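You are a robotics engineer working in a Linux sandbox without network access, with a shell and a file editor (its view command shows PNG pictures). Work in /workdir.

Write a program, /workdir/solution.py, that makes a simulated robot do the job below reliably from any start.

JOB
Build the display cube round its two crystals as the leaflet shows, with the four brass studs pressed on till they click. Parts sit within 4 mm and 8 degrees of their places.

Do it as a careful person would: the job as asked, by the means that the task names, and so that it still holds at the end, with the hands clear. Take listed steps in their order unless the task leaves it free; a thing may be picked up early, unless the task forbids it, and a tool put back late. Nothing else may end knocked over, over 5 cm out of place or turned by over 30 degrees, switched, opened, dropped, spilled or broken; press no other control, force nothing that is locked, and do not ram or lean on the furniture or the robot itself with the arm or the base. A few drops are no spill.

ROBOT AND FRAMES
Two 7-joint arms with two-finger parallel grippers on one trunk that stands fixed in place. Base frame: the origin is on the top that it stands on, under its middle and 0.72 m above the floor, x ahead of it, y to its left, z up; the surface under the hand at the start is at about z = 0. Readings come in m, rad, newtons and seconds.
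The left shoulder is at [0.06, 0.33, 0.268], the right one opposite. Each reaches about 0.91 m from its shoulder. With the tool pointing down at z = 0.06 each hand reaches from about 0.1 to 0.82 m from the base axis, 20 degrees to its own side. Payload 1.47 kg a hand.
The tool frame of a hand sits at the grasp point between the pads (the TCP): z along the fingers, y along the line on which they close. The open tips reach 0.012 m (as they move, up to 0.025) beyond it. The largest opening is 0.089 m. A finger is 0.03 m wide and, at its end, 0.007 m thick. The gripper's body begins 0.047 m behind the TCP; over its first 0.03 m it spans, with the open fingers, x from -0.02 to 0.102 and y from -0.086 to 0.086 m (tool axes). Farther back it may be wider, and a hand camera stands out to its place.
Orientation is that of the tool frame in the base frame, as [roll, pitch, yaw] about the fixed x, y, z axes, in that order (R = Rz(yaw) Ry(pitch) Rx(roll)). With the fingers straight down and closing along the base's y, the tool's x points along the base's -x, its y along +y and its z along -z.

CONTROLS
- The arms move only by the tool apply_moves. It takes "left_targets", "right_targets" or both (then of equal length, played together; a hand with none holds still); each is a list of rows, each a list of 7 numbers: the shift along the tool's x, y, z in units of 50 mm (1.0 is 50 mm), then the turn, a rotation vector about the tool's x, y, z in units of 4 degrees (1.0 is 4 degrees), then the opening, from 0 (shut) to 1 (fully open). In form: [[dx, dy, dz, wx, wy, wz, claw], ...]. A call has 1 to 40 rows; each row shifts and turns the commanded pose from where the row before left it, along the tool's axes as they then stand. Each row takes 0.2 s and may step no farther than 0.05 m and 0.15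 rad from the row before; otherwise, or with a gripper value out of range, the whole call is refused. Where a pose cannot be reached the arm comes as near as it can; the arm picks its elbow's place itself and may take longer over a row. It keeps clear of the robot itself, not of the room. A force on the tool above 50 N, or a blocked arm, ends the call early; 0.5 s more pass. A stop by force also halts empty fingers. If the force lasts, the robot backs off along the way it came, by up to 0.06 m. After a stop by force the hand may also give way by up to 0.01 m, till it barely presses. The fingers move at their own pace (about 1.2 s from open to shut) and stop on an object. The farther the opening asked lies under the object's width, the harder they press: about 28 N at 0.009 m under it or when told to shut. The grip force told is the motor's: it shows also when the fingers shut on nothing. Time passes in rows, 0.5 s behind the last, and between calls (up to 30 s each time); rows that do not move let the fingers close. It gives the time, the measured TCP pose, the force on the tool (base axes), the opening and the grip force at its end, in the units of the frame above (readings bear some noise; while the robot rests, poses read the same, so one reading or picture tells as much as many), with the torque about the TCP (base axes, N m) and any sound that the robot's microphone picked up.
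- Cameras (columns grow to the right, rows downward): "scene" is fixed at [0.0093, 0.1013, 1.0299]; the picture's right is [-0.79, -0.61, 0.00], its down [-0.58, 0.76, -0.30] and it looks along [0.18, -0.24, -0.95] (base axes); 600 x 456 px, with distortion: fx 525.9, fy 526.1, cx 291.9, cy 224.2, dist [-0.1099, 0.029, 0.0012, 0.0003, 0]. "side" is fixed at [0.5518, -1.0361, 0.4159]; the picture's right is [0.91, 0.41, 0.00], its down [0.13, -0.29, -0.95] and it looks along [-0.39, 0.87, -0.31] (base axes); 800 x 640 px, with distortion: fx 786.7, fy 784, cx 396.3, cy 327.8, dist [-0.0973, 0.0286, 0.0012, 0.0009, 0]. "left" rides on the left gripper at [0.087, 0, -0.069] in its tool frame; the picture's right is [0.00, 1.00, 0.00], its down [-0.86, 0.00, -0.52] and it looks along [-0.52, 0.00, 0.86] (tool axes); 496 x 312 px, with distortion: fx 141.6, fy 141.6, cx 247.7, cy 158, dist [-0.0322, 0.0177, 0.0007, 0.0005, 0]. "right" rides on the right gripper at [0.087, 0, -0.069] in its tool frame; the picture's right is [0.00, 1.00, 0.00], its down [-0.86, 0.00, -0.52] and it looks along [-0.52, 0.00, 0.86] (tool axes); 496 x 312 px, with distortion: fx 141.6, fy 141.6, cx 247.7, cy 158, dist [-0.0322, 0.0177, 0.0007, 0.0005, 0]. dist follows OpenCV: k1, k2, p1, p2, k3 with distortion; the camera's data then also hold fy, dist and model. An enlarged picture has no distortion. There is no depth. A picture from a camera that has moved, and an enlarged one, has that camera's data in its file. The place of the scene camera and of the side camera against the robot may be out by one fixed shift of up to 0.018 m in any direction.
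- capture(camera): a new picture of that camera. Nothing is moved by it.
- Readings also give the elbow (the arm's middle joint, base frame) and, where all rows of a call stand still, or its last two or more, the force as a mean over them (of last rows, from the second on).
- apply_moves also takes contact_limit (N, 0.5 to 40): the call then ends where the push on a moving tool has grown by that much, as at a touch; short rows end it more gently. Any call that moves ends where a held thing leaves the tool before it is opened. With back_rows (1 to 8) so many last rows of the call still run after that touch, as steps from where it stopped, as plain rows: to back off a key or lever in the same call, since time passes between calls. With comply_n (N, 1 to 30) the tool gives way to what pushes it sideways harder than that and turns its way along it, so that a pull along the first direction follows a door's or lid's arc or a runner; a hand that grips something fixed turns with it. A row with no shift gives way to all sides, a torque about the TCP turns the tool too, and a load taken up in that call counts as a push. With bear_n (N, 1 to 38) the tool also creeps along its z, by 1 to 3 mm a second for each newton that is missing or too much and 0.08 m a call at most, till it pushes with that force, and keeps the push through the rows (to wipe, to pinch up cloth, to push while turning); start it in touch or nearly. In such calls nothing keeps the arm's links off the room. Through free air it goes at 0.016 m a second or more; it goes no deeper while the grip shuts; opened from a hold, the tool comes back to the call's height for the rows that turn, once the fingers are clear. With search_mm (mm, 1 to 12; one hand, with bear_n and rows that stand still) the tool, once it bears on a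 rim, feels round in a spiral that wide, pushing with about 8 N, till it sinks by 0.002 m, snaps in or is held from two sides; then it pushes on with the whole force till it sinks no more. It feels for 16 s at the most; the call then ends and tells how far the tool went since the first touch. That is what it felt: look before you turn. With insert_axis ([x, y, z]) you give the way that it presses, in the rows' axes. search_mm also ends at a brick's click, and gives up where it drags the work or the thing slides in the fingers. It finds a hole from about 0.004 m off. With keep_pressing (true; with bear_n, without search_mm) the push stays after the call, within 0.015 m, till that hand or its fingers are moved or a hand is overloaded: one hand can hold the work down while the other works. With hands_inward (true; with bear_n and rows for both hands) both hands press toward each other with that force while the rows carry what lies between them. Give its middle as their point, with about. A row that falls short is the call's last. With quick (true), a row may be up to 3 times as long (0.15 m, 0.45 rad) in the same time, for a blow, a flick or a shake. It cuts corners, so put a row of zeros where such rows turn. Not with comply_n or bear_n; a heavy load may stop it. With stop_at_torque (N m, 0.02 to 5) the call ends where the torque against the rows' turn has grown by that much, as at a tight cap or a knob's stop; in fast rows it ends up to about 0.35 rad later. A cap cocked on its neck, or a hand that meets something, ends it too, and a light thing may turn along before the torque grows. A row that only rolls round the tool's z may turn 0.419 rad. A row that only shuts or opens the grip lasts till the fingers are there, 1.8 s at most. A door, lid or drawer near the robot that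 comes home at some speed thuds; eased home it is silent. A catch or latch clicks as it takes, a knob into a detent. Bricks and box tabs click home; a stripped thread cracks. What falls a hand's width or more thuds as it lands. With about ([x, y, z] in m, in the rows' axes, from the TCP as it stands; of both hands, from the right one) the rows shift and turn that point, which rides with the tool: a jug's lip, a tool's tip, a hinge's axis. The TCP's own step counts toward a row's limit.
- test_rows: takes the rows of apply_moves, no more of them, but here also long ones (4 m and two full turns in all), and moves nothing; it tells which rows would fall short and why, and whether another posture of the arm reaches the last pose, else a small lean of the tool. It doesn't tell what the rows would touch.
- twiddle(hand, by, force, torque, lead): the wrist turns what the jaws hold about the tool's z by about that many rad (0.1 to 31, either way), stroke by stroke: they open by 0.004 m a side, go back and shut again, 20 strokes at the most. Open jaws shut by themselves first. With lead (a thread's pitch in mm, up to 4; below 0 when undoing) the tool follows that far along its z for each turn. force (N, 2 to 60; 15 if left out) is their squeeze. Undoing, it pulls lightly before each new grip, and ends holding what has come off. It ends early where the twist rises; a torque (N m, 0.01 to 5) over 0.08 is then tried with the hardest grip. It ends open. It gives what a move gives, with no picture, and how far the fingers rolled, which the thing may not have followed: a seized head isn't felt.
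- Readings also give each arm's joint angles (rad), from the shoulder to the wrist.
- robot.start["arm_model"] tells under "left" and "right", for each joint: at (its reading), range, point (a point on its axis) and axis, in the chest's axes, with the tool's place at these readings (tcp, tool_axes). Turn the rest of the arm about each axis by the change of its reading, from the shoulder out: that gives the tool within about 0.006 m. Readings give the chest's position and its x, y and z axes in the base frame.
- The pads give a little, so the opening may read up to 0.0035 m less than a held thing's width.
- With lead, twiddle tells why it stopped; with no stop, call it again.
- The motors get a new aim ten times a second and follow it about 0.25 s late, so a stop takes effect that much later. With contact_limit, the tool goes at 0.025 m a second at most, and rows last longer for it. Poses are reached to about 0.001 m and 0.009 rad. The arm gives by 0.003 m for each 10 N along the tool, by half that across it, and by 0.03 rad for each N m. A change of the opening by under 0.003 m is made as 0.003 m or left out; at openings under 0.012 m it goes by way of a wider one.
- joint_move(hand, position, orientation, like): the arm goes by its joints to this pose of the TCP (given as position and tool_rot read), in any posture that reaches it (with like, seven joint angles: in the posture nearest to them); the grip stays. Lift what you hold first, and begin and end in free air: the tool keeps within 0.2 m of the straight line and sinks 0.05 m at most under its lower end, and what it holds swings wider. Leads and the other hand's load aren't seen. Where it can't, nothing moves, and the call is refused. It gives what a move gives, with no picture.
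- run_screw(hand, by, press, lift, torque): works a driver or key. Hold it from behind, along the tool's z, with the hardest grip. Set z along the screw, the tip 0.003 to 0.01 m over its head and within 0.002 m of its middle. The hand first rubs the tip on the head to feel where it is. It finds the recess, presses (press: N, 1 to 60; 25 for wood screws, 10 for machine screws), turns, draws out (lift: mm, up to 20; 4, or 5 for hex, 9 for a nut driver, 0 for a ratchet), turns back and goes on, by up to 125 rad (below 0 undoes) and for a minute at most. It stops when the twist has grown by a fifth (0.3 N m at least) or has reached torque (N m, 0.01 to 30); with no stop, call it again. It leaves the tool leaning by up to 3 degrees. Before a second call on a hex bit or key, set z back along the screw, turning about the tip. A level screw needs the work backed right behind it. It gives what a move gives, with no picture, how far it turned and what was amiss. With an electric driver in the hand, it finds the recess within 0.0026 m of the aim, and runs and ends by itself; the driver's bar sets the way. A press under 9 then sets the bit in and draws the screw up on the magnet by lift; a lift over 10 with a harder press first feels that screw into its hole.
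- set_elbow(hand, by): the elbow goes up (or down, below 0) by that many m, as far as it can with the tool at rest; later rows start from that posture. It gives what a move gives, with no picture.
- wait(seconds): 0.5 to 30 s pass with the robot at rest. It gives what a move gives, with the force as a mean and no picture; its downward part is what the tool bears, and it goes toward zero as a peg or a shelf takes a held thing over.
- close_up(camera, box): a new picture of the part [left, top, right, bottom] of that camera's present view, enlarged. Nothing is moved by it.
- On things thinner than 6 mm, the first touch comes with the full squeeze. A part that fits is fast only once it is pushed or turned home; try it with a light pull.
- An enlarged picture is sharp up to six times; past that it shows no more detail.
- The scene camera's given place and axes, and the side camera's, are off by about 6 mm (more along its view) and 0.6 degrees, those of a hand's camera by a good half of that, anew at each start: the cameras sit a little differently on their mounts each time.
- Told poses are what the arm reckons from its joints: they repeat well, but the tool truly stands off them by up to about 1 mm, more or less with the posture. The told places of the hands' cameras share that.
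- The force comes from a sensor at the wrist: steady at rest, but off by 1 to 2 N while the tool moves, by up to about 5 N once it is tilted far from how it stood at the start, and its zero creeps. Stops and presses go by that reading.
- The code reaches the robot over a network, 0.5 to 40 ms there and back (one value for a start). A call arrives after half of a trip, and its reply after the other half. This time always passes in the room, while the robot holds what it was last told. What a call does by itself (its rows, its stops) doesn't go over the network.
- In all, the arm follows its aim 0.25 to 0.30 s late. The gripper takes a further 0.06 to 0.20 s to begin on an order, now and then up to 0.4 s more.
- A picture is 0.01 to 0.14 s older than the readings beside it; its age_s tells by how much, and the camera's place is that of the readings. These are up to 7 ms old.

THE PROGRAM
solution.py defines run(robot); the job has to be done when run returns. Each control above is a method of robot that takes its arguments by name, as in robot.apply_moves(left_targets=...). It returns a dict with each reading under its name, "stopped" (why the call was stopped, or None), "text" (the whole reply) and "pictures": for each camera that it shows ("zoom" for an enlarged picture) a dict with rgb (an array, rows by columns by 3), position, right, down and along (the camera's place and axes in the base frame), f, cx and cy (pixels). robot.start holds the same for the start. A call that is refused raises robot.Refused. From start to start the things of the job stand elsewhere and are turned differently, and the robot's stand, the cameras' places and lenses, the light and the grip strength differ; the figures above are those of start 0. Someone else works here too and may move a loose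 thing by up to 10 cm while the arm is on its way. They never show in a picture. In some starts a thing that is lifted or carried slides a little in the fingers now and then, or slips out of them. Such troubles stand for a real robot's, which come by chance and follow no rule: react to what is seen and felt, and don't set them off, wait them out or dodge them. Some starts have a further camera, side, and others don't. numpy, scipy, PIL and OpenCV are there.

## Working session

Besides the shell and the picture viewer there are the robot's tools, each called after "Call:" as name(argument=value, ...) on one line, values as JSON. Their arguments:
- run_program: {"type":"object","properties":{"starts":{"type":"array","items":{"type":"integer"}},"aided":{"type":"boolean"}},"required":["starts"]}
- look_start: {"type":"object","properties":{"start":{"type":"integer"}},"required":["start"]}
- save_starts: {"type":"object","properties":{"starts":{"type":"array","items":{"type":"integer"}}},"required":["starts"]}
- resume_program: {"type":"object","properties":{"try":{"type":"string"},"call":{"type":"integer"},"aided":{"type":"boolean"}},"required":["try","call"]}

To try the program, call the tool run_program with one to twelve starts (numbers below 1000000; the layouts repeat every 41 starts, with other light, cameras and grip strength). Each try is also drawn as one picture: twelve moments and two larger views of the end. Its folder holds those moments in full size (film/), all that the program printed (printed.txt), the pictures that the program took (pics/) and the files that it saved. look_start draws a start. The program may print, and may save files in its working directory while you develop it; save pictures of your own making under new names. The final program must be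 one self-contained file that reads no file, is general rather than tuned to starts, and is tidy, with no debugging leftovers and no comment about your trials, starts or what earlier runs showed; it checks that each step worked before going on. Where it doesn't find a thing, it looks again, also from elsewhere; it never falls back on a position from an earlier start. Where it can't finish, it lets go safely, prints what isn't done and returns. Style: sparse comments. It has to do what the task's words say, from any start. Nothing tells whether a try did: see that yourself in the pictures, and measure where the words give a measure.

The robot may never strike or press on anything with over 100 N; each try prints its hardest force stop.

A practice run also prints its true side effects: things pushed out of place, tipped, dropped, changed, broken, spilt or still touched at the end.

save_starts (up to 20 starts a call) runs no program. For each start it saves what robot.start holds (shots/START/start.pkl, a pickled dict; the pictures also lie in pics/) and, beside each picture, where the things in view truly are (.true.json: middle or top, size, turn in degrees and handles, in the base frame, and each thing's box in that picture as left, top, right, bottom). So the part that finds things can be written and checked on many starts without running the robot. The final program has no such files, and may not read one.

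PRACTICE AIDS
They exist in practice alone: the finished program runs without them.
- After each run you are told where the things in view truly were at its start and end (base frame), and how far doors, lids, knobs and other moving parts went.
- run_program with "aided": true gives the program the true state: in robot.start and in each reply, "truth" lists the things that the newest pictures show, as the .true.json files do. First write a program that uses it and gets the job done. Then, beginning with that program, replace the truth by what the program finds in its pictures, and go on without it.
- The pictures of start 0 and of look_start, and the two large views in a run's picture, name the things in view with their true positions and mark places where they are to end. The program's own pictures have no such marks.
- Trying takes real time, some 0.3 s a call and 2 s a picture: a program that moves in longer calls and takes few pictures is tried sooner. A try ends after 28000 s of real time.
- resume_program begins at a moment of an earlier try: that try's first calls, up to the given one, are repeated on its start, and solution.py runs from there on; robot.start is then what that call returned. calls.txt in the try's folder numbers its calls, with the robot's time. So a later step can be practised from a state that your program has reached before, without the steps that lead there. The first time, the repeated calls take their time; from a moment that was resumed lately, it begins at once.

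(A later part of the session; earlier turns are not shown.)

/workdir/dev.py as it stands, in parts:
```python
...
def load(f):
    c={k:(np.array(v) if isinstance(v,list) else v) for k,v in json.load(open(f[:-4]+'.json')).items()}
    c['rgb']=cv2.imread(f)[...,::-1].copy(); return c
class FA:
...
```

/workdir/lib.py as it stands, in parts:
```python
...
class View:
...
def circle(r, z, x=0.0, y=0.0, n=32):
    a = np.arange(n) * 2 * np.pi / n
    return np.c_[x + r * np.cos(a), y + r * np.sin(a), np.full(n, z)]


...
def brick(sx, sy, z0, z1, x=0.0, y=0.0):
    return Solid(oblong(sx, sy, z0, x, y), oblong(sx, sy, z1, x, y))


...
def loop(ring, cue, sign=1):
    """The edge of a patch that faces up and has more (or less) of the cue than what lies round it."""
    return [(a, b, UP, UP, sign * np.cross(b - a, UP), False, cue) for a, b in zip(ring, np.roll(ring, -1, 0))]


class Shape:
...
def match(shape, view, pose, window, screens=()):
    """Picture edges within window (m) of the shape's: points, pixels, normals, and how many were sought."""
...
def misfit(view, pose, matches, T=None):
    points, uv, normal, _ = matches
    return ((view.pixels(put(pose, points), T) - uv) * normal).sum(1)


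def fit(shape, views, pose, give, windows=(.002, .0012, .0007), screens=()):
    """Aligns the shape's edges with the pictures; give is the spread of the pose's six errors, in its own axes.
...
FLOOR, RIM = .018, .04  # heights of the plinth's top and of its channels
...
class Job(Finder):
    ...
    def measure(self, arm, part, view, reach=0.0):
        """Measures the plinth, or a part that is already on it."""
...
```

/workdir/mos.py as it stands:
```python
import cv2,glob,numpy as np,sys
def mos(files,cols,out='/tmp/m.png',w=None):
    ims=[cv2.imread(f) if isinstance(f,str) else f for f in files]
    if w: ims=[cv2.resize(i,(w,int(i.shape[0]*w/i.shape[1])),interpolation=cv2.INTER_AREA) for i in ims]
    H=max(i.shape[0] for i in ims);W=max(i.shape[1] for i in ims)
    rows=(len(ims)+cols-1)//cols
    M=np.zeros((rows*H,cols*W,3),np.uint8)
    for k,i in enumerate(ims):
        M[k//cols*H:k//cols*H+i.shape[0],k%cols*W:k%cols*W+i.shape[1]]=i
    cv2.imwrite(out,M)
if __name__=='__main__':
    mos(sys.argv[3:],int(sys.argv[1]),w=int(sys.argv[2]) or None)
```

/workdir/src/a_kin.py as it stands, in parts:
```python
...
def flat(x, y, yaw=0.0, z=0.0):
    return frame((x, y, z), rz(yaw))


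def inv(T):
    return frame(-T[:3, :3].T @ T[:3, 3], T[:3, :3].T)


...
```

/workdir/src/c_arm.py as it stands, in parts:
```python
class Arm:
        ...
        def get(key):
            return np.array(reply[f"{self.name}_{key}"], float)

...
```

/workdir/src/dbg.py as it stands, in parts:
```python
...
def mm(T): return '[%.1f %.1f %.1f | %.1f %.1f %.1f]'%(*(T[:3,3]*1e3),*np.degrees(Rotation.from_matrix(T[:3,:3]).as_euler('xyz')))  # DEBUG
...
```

```bash
cd /workdir/runs/010_start22 && ls | head -20; sed -E 's/Grip\(.*\)//; s/\.0\], \[0.0, 1.0, 0.0\].*\]\]\|//; s/: the force on the tool.*//' printed.txt | cut -c1-170 | head -170
```

```text
calls.txt
film
film.png
pics
printed.txt
s001.pkl
s001_cal.jpg
s002.pkl
s002_cal.jpg
s003.pkl
s003_cal.jpg
s004.pkl
s004_cal.jpg
s005.pkl
s005_cal.jpg
s006.pkl
s006_cal.jpg
s007.pkl
s007_cal.jpg
s008.pkl
17 parts
cal left [246.4 23.7 -4.6 | 0.1 -0.0 35.5] 1.0
cal left [241.3 24.5 -4.8 | 0.1 0.0 35.4] 1.0
cal left [238.4 24.5 -4.4 | -0.1 0.0 35.5] 0.98
cal left [241.6 17.4 -4.6 | 0.1 0.1 35.7] 1.0
cal left [240.8 19.5 -5.4 | 0.0 -0.0 35.4] 1.0
cal left [244.8 20.3 -5.5 | -0.0 -0.1 35.5] 1.0
mount [-0.7161 -3.0282 -4.5916 -3.9077 -4.0902 -7.7724 -1.2514  2.8526 -1.8226 -0.6427  0.7148  6.3989] 0.39529501443527426 0.8988635863148511
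cal right [243.8 23.4 0.7 | 0.1 0.1 35.2] 1.0
cal right [243.5 22.2 1.0 | 0.1 -0.1 35.2] 0.99
cal right [243.8 20.0 0.9 | 0.0 -0.1 35.2] 1.0
cal right [242.6 21.3 1.1 | 0.0 0.2 35.3] 0.99
cal right [242.6 22.0 1.5 | 0.0 0.0 35.2] 0.99
cal right [240.8 22.8 1.0 | 0.1 -0.1 35.2] 1.0
mount [-0.0256 -0.313   1.6408  6.381   1.0819 -5.679   1.1359 -1.9742 -0.4914 -2.171   0.3807  6.3021] 0.37729556102922335 0.8713418555827603
pick tall crystal right 0  0.0445  48.7
  sight tall crystal [413.1 -46.3 -0.5 | -0.0 -0.0 -99.0] was [413.0 -48.0 0.0 | 0.0 0.0 -99.0] 0.61 0.81
  gap 0.0288 [0.4 0.1 0.2] [-0.2 0.4 -0.1 | 0.1 -0.0 -0.1]
  load [-0.6 1.5 0.0 | -0.0 -0.0 0.0] 0.42
  lifted 0.0285 [ 0.  -0.1 -0.7] None
  measure plinth [0.2 -0.2 -0.1 | 0.0 -0.0 0.0] 0.96
  load [0.6 0.6 -0.1 | -0.3 0.0 -0.0] 0.62
  measure plinth [0.6 -0.0 -0.4 | -0.0 -0.0 -0.1] 0.92
  load [-0.1 0.3 -0.1 | -0.2 0.0 -0.0] 0.7
  measure plinth [-0.1 0.0 -0.3 | -0.0 -0.0 0.0] 0.95
  aim [-0.3 0.2 -11.8 | -0.0 0.4 0.0] [ 0.1 -0.4 -0.4]
  down [0.2 -0.2 -6.5 | -0.0 0.4 0.0] [ 0.1 -0.5  0.6] stopped in row 5 (right hand)
  measure tall crystal [-33.7 -10.3 24.5 | -0.5 -0.0 90.0] 0.14
  truth []
pick squat crystal right 0  0.0535  74.5
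  sight squat crystal [438.5 124.4 -0.5 | -0.0 0.0 -178.0] was [439.0 125.0 0.0 | 0.0 0.0 -178.0] 0.65 0.81
  gap 0.0375 [ 0.1 -0.4  1. ] [0.1 -0.2 -0.1 | 0.2 -0.1 -0.1]
  load [0.4 0.5 0.0 | 0.0 0.0 -0.0] 0.51
  lifted 0.0375 [ 0.  -0.5 -0.6] None
  measure plinth [-1.2 -0.2 0.1 | 0.0 -0.0 -0.1] 0.72
  load [0.5 0.0 0.2 | 0.2 0.0 -0.0] 0.53
  measure plinth [2.1 0.0 -0.2 | -0.0 0.0 0.1] 0.79
  load [-0.3 0.3 0.1 | 0.1 -0.0 0.0] 0.47
  measure plinth [0.1 -0.1 0.0 | -0.0 0.0 0.0] 0.76
  aim [0.5 0.2 -11.3 | -0.1 -0.2 -0.2] [ 0.3 -0.5 -0.6]
  down [0.1 -0.2 -6.3 | -0.1 -0.2 -0.2] [-0.1 -0.9  0.2] stopped in row 5 (right hand)
  measure squat crystal [30.8 -8.1 24.2 | 0.1 0.0 90.2] 0.4
  truth [([0.273, 0.031, 0.04], -175.0, 0, [0.018, 0.061])]
pick mirror left 0  0.021  26.5
  sight mirror [430.7 293.1 8.2 | -0.0 -0.1 5.6] was [432.0 292.0 10.0 | 0.0 0.0 5.0] 0.81 0.87
  gap 0.0053 [1.3 0.  0.3] [0.1 -0.0 0.1 | -0.0 -0.1 0.2]
  load [-0.7 -1.0 0.0 | 0.0 -0.1 -0.0] 0.79
  lifted 0.0047 [-0.1 -0.1 -0.3] None
  measure plinth [-1.6 1.7 0.0 | 0.0 -0.0 0.2] 0.74
  load [-0.5 -1.0 0.1 | 0.4 -0.0 -0.0] 0.75
  measure plinth [-0.1 -0.1 -0.0 | 0.0 0.0 0.0] 0.78
  load [0.3 -0.7 0.1 | 0.2 0.0 0.0] 0.72
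  measure plinth [0.1 -0.4 0.0 | 0.0 0.0 -0.1] 0.75
  aim [0.6 -0.1 -24.7 | 0.0 -0.2 -0.1] [ 0.  -0.1 -0.5]
  down [0.8 0.5 -18.1 | 0.0 -0.1 -0.1] [-0.5 -0.5 -0.3] 0stopped in row 6 (left hand)
  measure mirror [-3.5 55.8 36.1 | 0.1 -0.1 -90.1] 0.82
  truth [([0.21, 0.067, 0.074], -145.0, 0, [0.018, 0.13])]
pick side pane right 0  0.021  102.8
  sight side pane [284.6 240.4 9.5 | 0.0 0.2 -84.9] was [286.0 240.0 10.0 | 0.0 0.0 -85.0] 0.85 0.97
  gap 0.0047 [ 0.3 -0.4  0.5] [-0.2 -0.1 0.0 | -0.1 -0.1 0.2]
  load [-0.9 0.1 0.0 | 0.0 -0.1 0.0] 0.74
  lifted 0.0047 [ 0.2 -0.4 -0.5] None
  measure plinth [-0.3 -0.2 0.2 | -0.0 -0.0 -0.1] 0.59
  load [0.0 0.0 0.0 | 0.1 0.0 0.0] 0.42
  measure plinth [-0.2 -0.8 -0.1 | -0.0 0.0 0.0] 0.59
  load [0.0 0.1 0.0 | 0.2 0.0 0.0] 0.42
  measure plinth [0.4 -0.1 -0.0 | -0.0 0.0 -0.1] 0.6
  aim [0.0 0.2 -24.4 | -0.1 0.1 -0.0] [ 0.3 -0.2  0. ]
  down [-0.2 -0.6 -0.9 | -0.0 -0.1 0.1] [0.4 0.7 1.1] 0], [0.0, 1.0, 0.0], [0.0, 0.0, 1.0]]|stopped in row 14 (right hand)
  measure side pane [-78.5 0.9 18.9 | -0.1 -0.1 -180.0] 0.8
  truth [([0.179, -0.024, 0.073], -145.0, 0, [0.018, 0.127])]
pick side pane right 0  0.021  171.6
  sight side pane [278.2 319.9 9.5 | 0.0 0.1 -84.9] was [279.0 320.0 10.0 | 0.0 0.0 -85.0] 0.85 0.97
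  gap 0.0047 [ 0.2 -0.3  0. ] [-0.4 0.2 0.3 | 0.0 -0.0 -0.1]
  load [-1.0 0.0 -0.0 | -0.0 -0.1 0.0] 0.84
  lifted 0.0047 [ 0.3 -0.3 -0.1] None
  measure plinth [-0.1 -0.0 0.3 | -0.0 0.0 0.0] 0.57
  load [0.2 0.3 0.1 | -0.3 -0.0 0.0] 0.5
  measure plinth [0.5 -1.3 0.0 | 0.0 0.0 -0.3] 0.47
  load [-0.0 0.9 0.2 | -0.5 -0.0 0.0] 0.63
  measure plinth [-0.3 -0.2 -0.0 | 0.0 -0.0 0.2] 0.48
  aim [0.2 0.2 -24.8 | 0.2 0.1 -0.1] [ 0.4 -0.2 -0.2]
  down [0.1 -0.1 -1.6 | 0.2 -0.0 -0.1] [ 0.3 -0.4  1.4] 0], [0.0, 1.0, 0.0], [0.0, 0.0, 1.0]]|stopped in row 14 (right hand)
  measure side pane [78.2 1.6 19.6 | -0.0 0.3 179.9] 0.86
  truth [([0.307, 0.066, 0.073], -145.0, 0, [0.018, 0.127])]
pick clip right 0  0.0292  201.7
  sight clip [392.5 67.7 -0.6 | 0.0 -0.0 -29.8] was [392.0 67.0 0.0 | 0.0 0.0 -30.0] 0.68 0.73
  gap 0.0133 [-0.2 -0.3  0.5] [-0.2 0.2 0.2 | 0.1 -0.2 -0.1]
  load [-0.3 0.2 -0.1 | 0.1 -0.0 -0.0] 0.78
  lifted 0.0133 [ 0.1 -0.2 -0.2] None
  measure plinth [0.8 3.4 0.1 | -0.0 -0.0 0.1] 0.66
  load [0.8 -0.5 -0.6 | 1.1 0.0 0.0] 0.78
  measure side pane [-78.5 -0.0 18.9 | -0.1 -0.2 -179.9] 0.58
  load [0.0 -0.3 -0.0 | 0.0 -0.0 0.0] 0.77
  measure side pane [-78.4 -1.3 18.9 | -0.1 -0.1 179.9] 0.65
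  aim [-1.0 -0.6 -11.7 | 0.0 -0.0 -0.2] [ 0.  -0.3  0.1]
  down [-0.3 0.0 1.1 | 0.0 -0.0 -0.2] [ 0.2 -0.2  0.7] stopped in row 8 (right hand)
  press [-0.1 1.0 1.1 | -0.3 0.2 -0.2] [ 0.3 -0.5  5.8] ripper_force: 27.7|right_joint angles: [1.243, -0.284, 0.044, 2.587, -0.007, 0.846, -0.904]|right_elbow: [0.0479, 
  measure clip [-78.0 31.1 117.9 | 0.2 -0.2 0.4] 0.83
  truth [([0.161, 0.003, 0.133], 36.0, 0, [0.118, 0.148])]
pick clip right 0  0.0292  227.3
  sight clip [440.8 49.1 -0.5 | -0.0 -0.0 26.9] was [440.0 48.0 0.0 | 0.0 0.0 27.0] 0.7 0.61
  gap 0.0127 [ 0.  -0.4  0.7] [0.0 0.1 -0.4 | -0.1 0.1 0.0]
  load [0.7 0.1 0.1 | -0.1 0.0 0.0] 0.75
  lifted 0.0127 [-0.1 -0.3  0.2] None
  measure plinth [-0.5 -0.5 0.2 | 0.0 -0.0 0.0] 0.73
  load [0.5 -0.6 -0.3 | 1.0 0.0 0.0] 0.45
  measure side pane [-77.6 -0.2 18.9 | -0.1 0.0 179.9] 0.96
  load [0.0 -0.2 -0.4 | -0.1 0.0 0.0] 0.69
  measure side pane [-77.7 0.6 18.9 | -0.1 0.1 180.0] 0.87
  aim [-0.2 0.5 -12.6 | -0.0 0.2 0.2] [-0.1 -0.3  0.4]
  down [-1.1 0.4 -5.2 | -0.0 0.2 0.2] [ 0.1 -0.6  0.7] stopped in row 6 (right hand)
  press [-1.0 1.3 1.1 | -0.2 0.1 0.3] [ 2.4 -3.8  5.8] ripper_force: 27.9|right_joint angles: [1.087, -0.422, 0.038, 2.702, 0.003, 0.864, -1.066]|right_elbow: [0.0241, -0
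  measure clip [-78.3 -32.5 117.6 | 0.1 -0.2 -0.1] 0.83
  truth [([0.197, -0.05, 0.133], 35.0, 0, [0.118, 0.148])]
pick clip left 0.55  0.0292 relay 135.3
  sight clip [181.1 -334.7 -1.8 | -0.0 -0.0 117.1] was [183.0 -336.0 0.0 | 0.0 0.0 116.0] 0.91 0.97
  gap 0.0133 [0.  0.  0.4] [0.1 -0.1 0.6 | -0.1 -0.1 -0.0]
  load [0.4 -0.4 -0.0 | 0.0 0.0 0.0] 0.65
  lifted 0.0133 [0.  0.  0.2] None
  load [1.1 0.2 -1.2 | 1.3 -0.0 0.0] 0.84
  set down [-0.5 -0.1 0.8 | -0.2 0.0 -0.1] [ 0.2 -0.2  0.9] stopped in row 7 (left hand)
pick clip left 0.2  0.0292  286.0
  sight clip [376.9 -60.1 -1.8 | -0.0 -0.0 90.7] was [376.0 -60.0 0.0 | 0.0 0.0 90.0] 0.76 0.67
  gap 0.0127 [0.  0.  0.5] [-0.1 -0.0 0.2 | 0.1 -0.1 0.0]
  load [1.4 0.9 0.1 | -0.0 0.1 0.1] 0.58
  lifted 0.0127 [ 0.1  0.  -0.4] None
  measure plinth [-1.4 -1.7 -0.1 | 0.0 -0.0 0.2] 0.68
  load [-0.1 0.0 0.0 | 1.0 0.0 0.0] 0.38
  measure side pane [79.6 3.3 19.6 | -0.0 0.8 180.0] 0.86
  load [0.2 1.0 -0.2 | -0.4 0.0 0.0] 0.52
  measure side pane [79.5 4.3 19.6 | -0.0 0.9 -180.0] 0.83
  aim [2.7 0.1 -11.9 | -0.1 0.1 -0.2] [ 0.2 -0.3  0. ]
  down [1.5 0.2 -6.2 | -0.1 -0.0 -0.1] [ 0.  -0.3  0.6] 0stopped in row 5 (left hand)
  press [2.7 -0.3 -5.8 | -0.1 0.2 -0.1] [-0.5  0.6  5.4] er_force: 0.0|right_joint angles: [-1.22, -0.503, 0.016, 1.904, 0.007, 1.737, -0.007]|right_elbow: [0.0279, -0.23
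  measure clip [74.0 42.6 125.9 | 0.2 0.1 -179.5] 0.3
  truth []
pick clip left 0.2  0.0292  309.8
  sight clip [238.5 -355.4 -1.8 | -0.0 -0.0 97.5] was [239.0 -357.0 0.0 | 0.0 0.0 97.0] 0.74 0.66
  gap 0.0127 [ 0.1 -0.2  0.5] [-0.2 -0.1 0.2 | -0.0 0.2 -0.1]
  load [0.1 0.6 0.1 | -0.1 -0.0 0.0] 0.51
  lifted 0.0127 [-0.1  0.  -0.6] None
  measure plinth [-0.5 -0.7 -0.2 | 0.0 -0.0 -0.0] 0.64
  load [0.0 -1.7 0.2 | -1.3 0.0 0.0] 0.48
  measure side pane [79.5 4.1 19.6 | -0.0 0.7 -180.0] 0.84
  load [-0.8 -0.4 0.3 | -0.2 -0.0 0.0] 0.49
  measure side pane [79.4 4.6 19.6 | -0.0 0.7 -179.9] 0.88
  aim [3.0 0.3 -12.0 | -0.0 -0.0 0.1] [ 0.5 -0.5  0.1]
  down [1.9 -0.1 -7.0 | -0.0 -0.0 0.2] [ 0.4 -0.4  0.5] 0stopped in row 6 (left hand)
  press [2.8 -0.3 -6.7 | 0.0 0.3 0.2] [-0.1  0.2  5.1] r_force: 0.0|right_joint angles: [-1.218, -0.503, 0.014, 1.904, 0.007, 1.737, -0.007]|right_elbow: [0.0279, -0.2398
  measure clip [78.5 -30.3 126.8 | 0.3 0.3 -177.4] 0.54
  truth [([0.321, 0.045, 0.136], -140.0, 28, [0.118, 0.154])]
pick top pane right 0  0.036000000000000004  262.4
  sight top pane [452.1 -329.1 -0.4 | 0.0 0.0 168.5] was [452.0 -329.0 0.0 | 0.0 0.0 168.0] 0.61 0.75
  gap 0.022 [-0.3 -0.1  2.6] [0.2 -0.6 -0.5 | 0.1 0.1 -0.0]
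  load [0.2 0.0 0.1 | 0.0 -0.0 -0.0] 0.84
  lifted 0.022 [ 0.   0.  -1.1] None
  measure plinth [2.3 2.1 0.2 | 0.0 -0.0 -0.2] 0.82
  load [-0.8 -0.2 0.0 | -0.1 0.0 0.0] 0.86
  measure clip [-77.8 31.8 117.9 | 0.2 -0.1 0.5] 0.65
  measure clip [-78.2 -32.7 117.6 | 0.1 -0.1 0.1] 0.78
  measure clip [75.0 32.6 125.9 | 0.2 -0.1 179.8] 0.22
  measure clip [77.2 -34.0 126.8 | 0.3 0.3 -177.2] 0.21
  load [0.3 -0.1 -0.1 | 0.0 -0.0 0.0] 0.86
  measure clip [-78.5 31.8 117.9 | 0.2 0.1 0.3] 0.73
  measure clip [-78.6 -32.0 117.6 | 0.2 0.1 0.1] 0.79
  measure clip [78.0 37.4 125.8 | 0.2 -0.2 -179.8] 0.2
  measure clip [75.2 -34.4 126.8 | 0.3 0.4 -177.3] 0.2
  aim [0.1 -0.1 -17.0 | 0.0 0.2 -0.3] [ 0.2 -0.2 -1. ]
  down [0.3 0.3 -9.3 | -0.2 0.2 -0.1] [ 0.2 -0.2 -0.8] stopped in row 8 (right hand)
```

View /workdir/runs/010_start22/film.png

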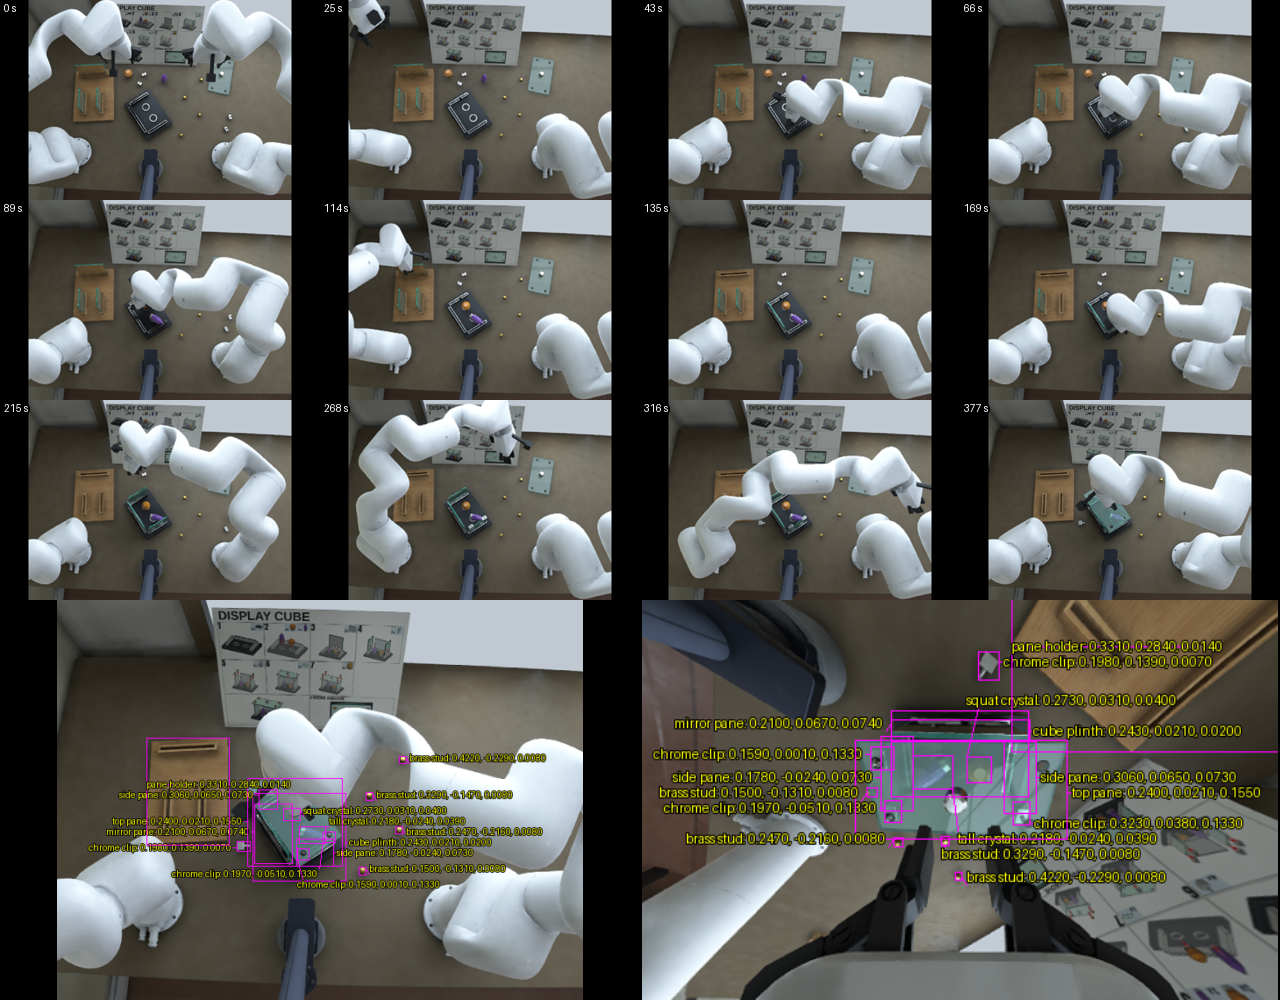

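```bash
cd /workdir && R=runs/010_start22; python3 mos.py 4 496 $R/s00[12]*.jpg $R/s01[3-9]*.jpg $R/s02[0-9]*.jpg $R/s030*.jpg
```

```text
(no output)
```

View /tmp/m.png

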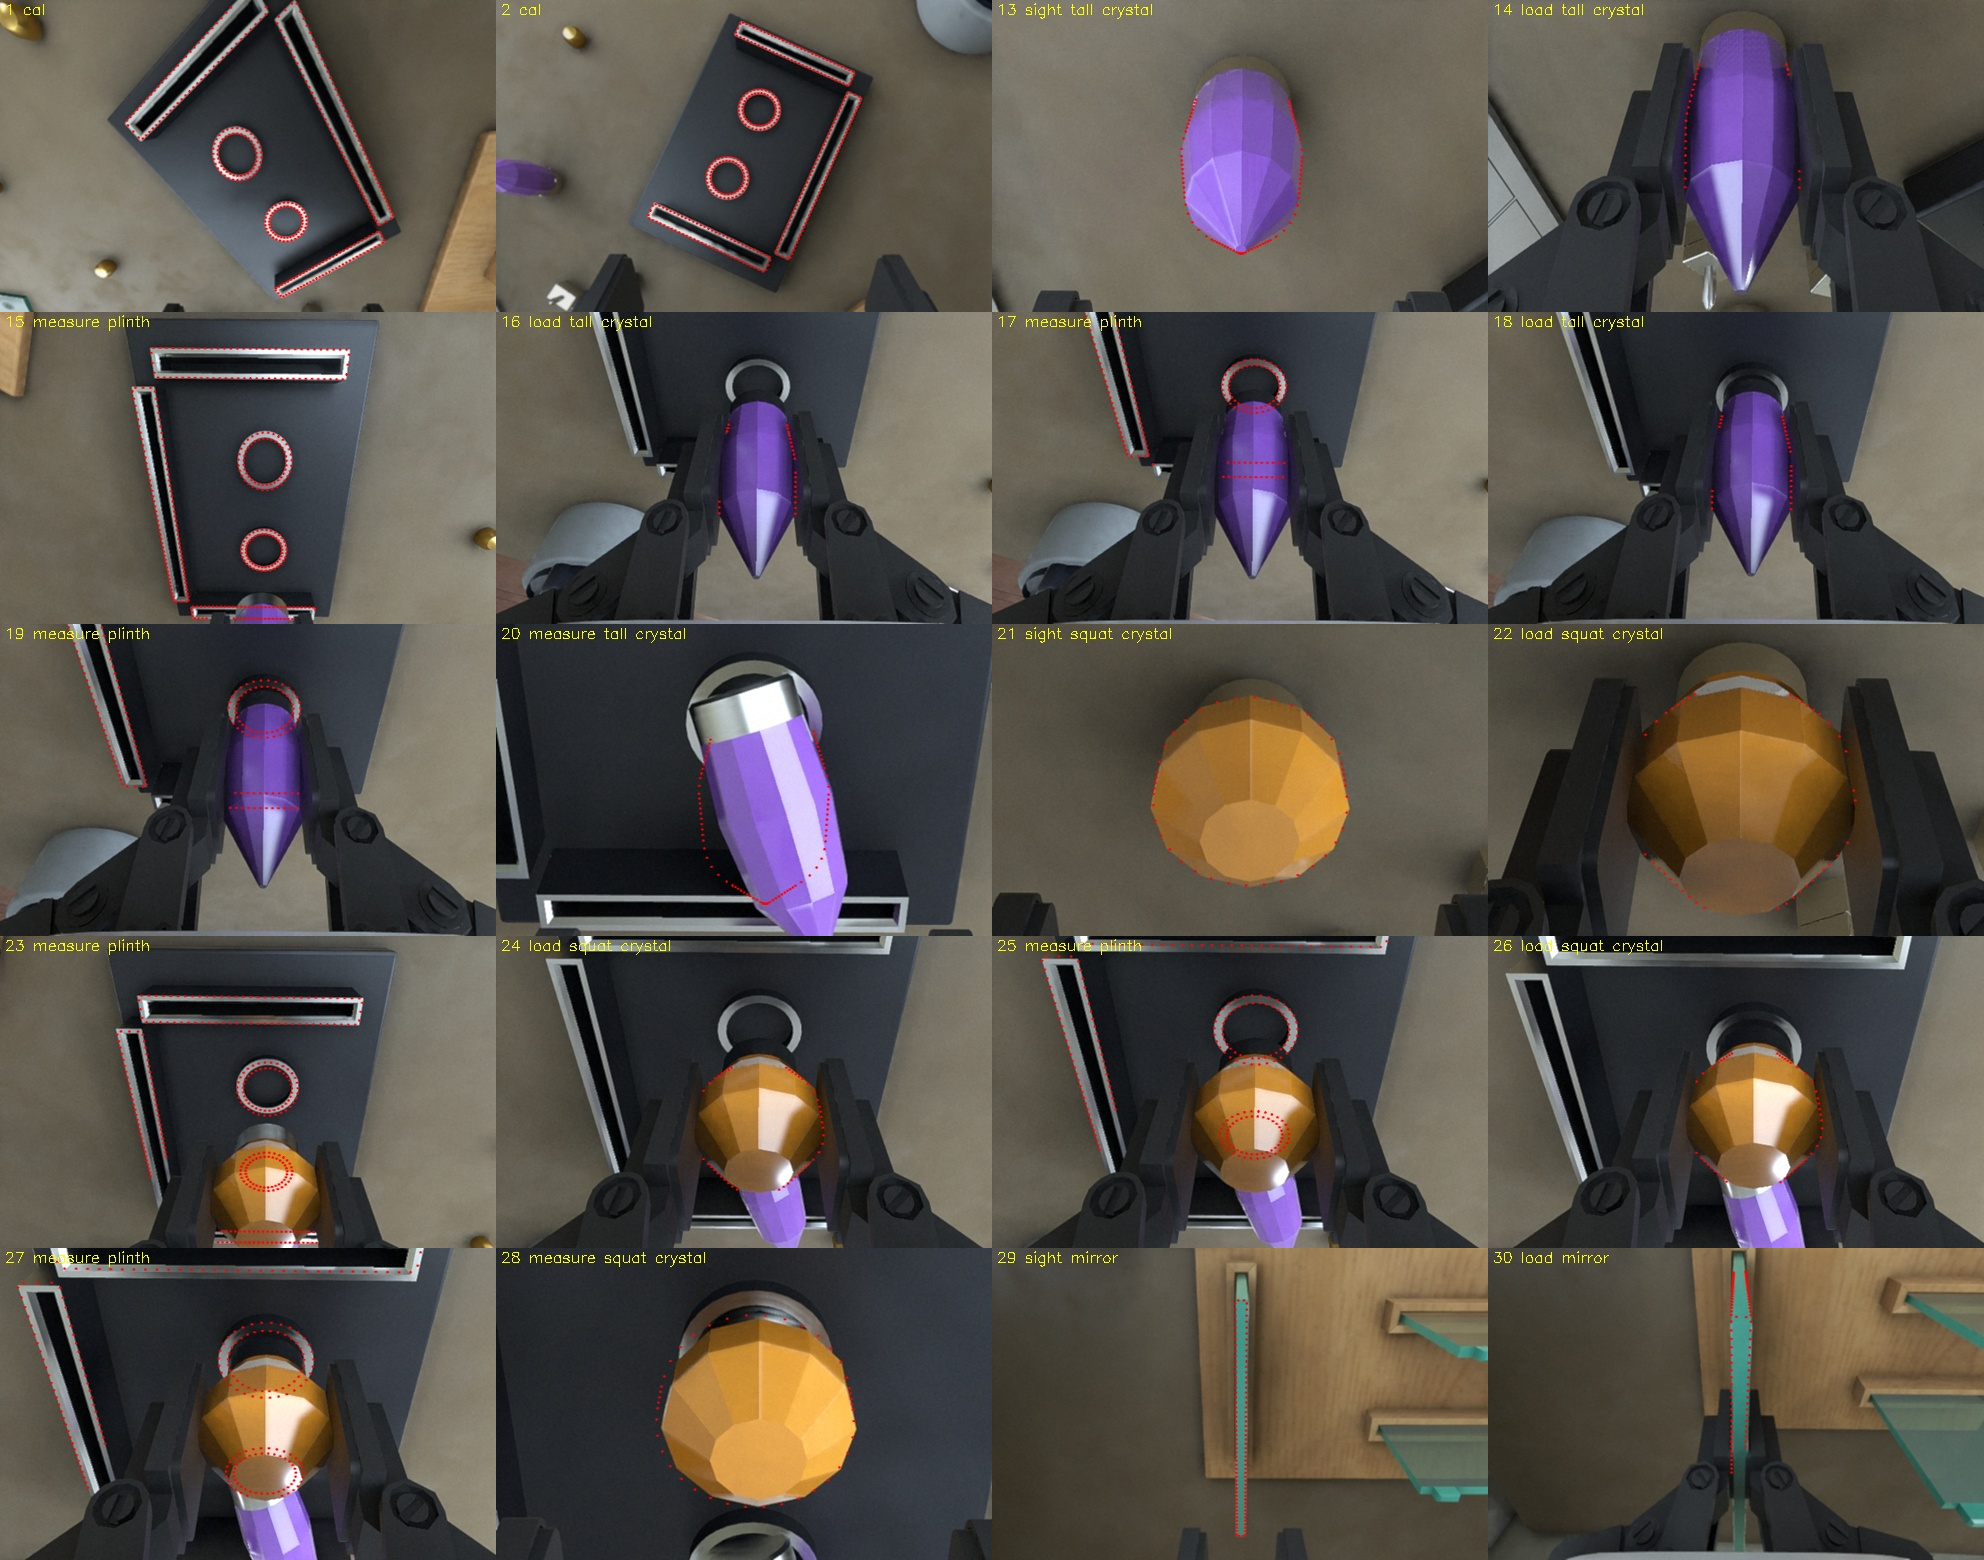

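```bash
cd /workdir && cat >> dev.py <<'E'
def sv(run,n,arms={}):
    import lib
    d=pickle.load(open(glob.glob(f'/workdir/runs/{run:03d}*/s{n:03d}.pkl' if isinstance(run,int) else f'/workdir/runs/{run}/s{n:03d}.pkl')[0],'rb'))
    v=lib.View.__new__(lib.View); v.__dict__.update(d); v.cache={}; v.arm=None
    if d['hand']:
        v.arm=arms.get(d['hand']) or FA()
        if d['hand'] not in arms: v.arm.mount=d['mount']
    return v
E
cat > /tmp/ba.py <<'E'
import sys; sys.path.insert(0,'/workdir')
from dev import *; from meas import *; import mos
def plinth_shape(d=(.0305,-.008,.078,.0555,.0117,.097,.1356,.0168,.0135,.027,.04,.2,.136,.018)):
    RING_X,RING_Y,SIDE_X,BACK_Y,w,l1,l2,ro,ri,zr,RIM,A,B,H=d
    channels = [brick(w, l1, FLOOR, RIM, x=s * SIDE_X) for s in (-1, 1)] + [brick(l2, w, FLOOR, RIM, y=BACK_Y)]
    edges = [e for c in channels for e in loop(c.rings[1], "bright")]
    for s in (-1, 1):
        edges += loop(circle(ro, zr, s * RING_X, RING_Y), "bright")
        edges += loop(circle(ri, zr, s * RING_X, RING_Y), "bright", -1)
    slab=brick(A,B,0,H)
    return lib.Shape(channels + [slab], edges+slab.edges('any',lowest=1)[:4], .0031)
for hand,ns in (('left',range(1,7)),('right',range(7,13))):
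    a=FA(); V=[sv(10,n,{hand:a}) for n in ns]; a.mount=sv(10,15 if hand=='right' else 29).arm.mount.copy()
    P=flat(.2425,.0215,np.radians(35.3),-.0018 if hand=='left' else -.0005)
    P,q=fit(plinth_shape(),V,P,(.003,.003,.002,.003,.003,.02)); print(mm(P),q)
    S,Ps=measure(plinth_shape,V,[P]*6,(.003,.003,.003,.003,.003,.02),fixed=(10,13),arm=a,shared=True,win=(.001,.0007,.0007))
    print(mm(Ps[0]))
    for v in V:
        p,q=fit(S,[v],Ps[0],(.003,.003,.003,.003,.003,.02)); m=match(S,v,p,.0007); print('  ',mm(inv(Ps[0])@p),round(q,2),np.median(np.abs(misfit(v,p,m))).round(2),v.f[0].round())
E
python3 /tmp/ba.py
```

```text
[242.1 21.9 -2.3 | 0.0 -0.0 35.8] 0.8853779429987608
plinth_shape [ 30.9971  -8.0413  78.3676  55.5628  12.2302  97.7716 136.9252  17.3017  13.4607  25.1999  40.     199.3769 135.2126  18.    ] rms 0.2533885401336724 [-0.7345 -3.2595 -5.4465 -5.6404 -4.5385 -5.356 ]
[242.1 22.0 -1.9 | -0.1 0.0 35.7]
   [0.0 -0.1 -0.1 | -0.0 0.0 -0.0] 0.98 0.24 227.0
   [-0.0 -0.1 0.4 | 0.0 0.0 -0.0] 0.9 0.22 311.0
   [-0.1 0.1 -0.1 | 0.0 -0.0 0.1] 0.99 0.23 286.0
   [0.1 0.1 0.1 | 0.0 0.0 0.0] 0.98 0.2 229.0
   [0.1 0.2 0.1 | -0.0 0.0 -0.0] 0.9 0.18 318.0
   [0.1 -0.1 -0.2 | -0.0 -0.0 0.0] 0.96 0.15 364.0
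[242.7 21.9 -0.9 | -0.0 0.0 35.5] 0.895722759912582
plinth_shape [ 30.9978  -7.9832  78.3501  55.6961  12.0424  97.8096 136.7535  17.2252  13.5557  25.0079  40.     199.2601 135.022   18.    ] rms 0.26457263120855157 [ 0.1239 -0.763   0.8477  3.5569  0.5854 -6.6816]
[242.9 21.8 -0.7 | -0.2 -0.1 35.6]
   [-0.3 0.3 0.1 | 0.0 0.0 -0.1] 0.95 0.23 345.0
   [0.2 -0.0 -0.0 | -0.0 -0.0 -0.0] 0.98 0.18 226.0
   [-0.1 -0.0 -0.2 | -0.0 -0.0 0.0] 1.0 0.13 463.0
   [-0.0 -0.1 0.1 | 0.0 0.0 -0.0] 0.99 0.15 228.0
   [0.1 -0.2 0.1 | 0.0 0.0 0.0] 0.99 0.24 279.0
   [0.1 0.2 0.2 | -0.0 0.0 -0.0] 0.98 0.21 321.0
```

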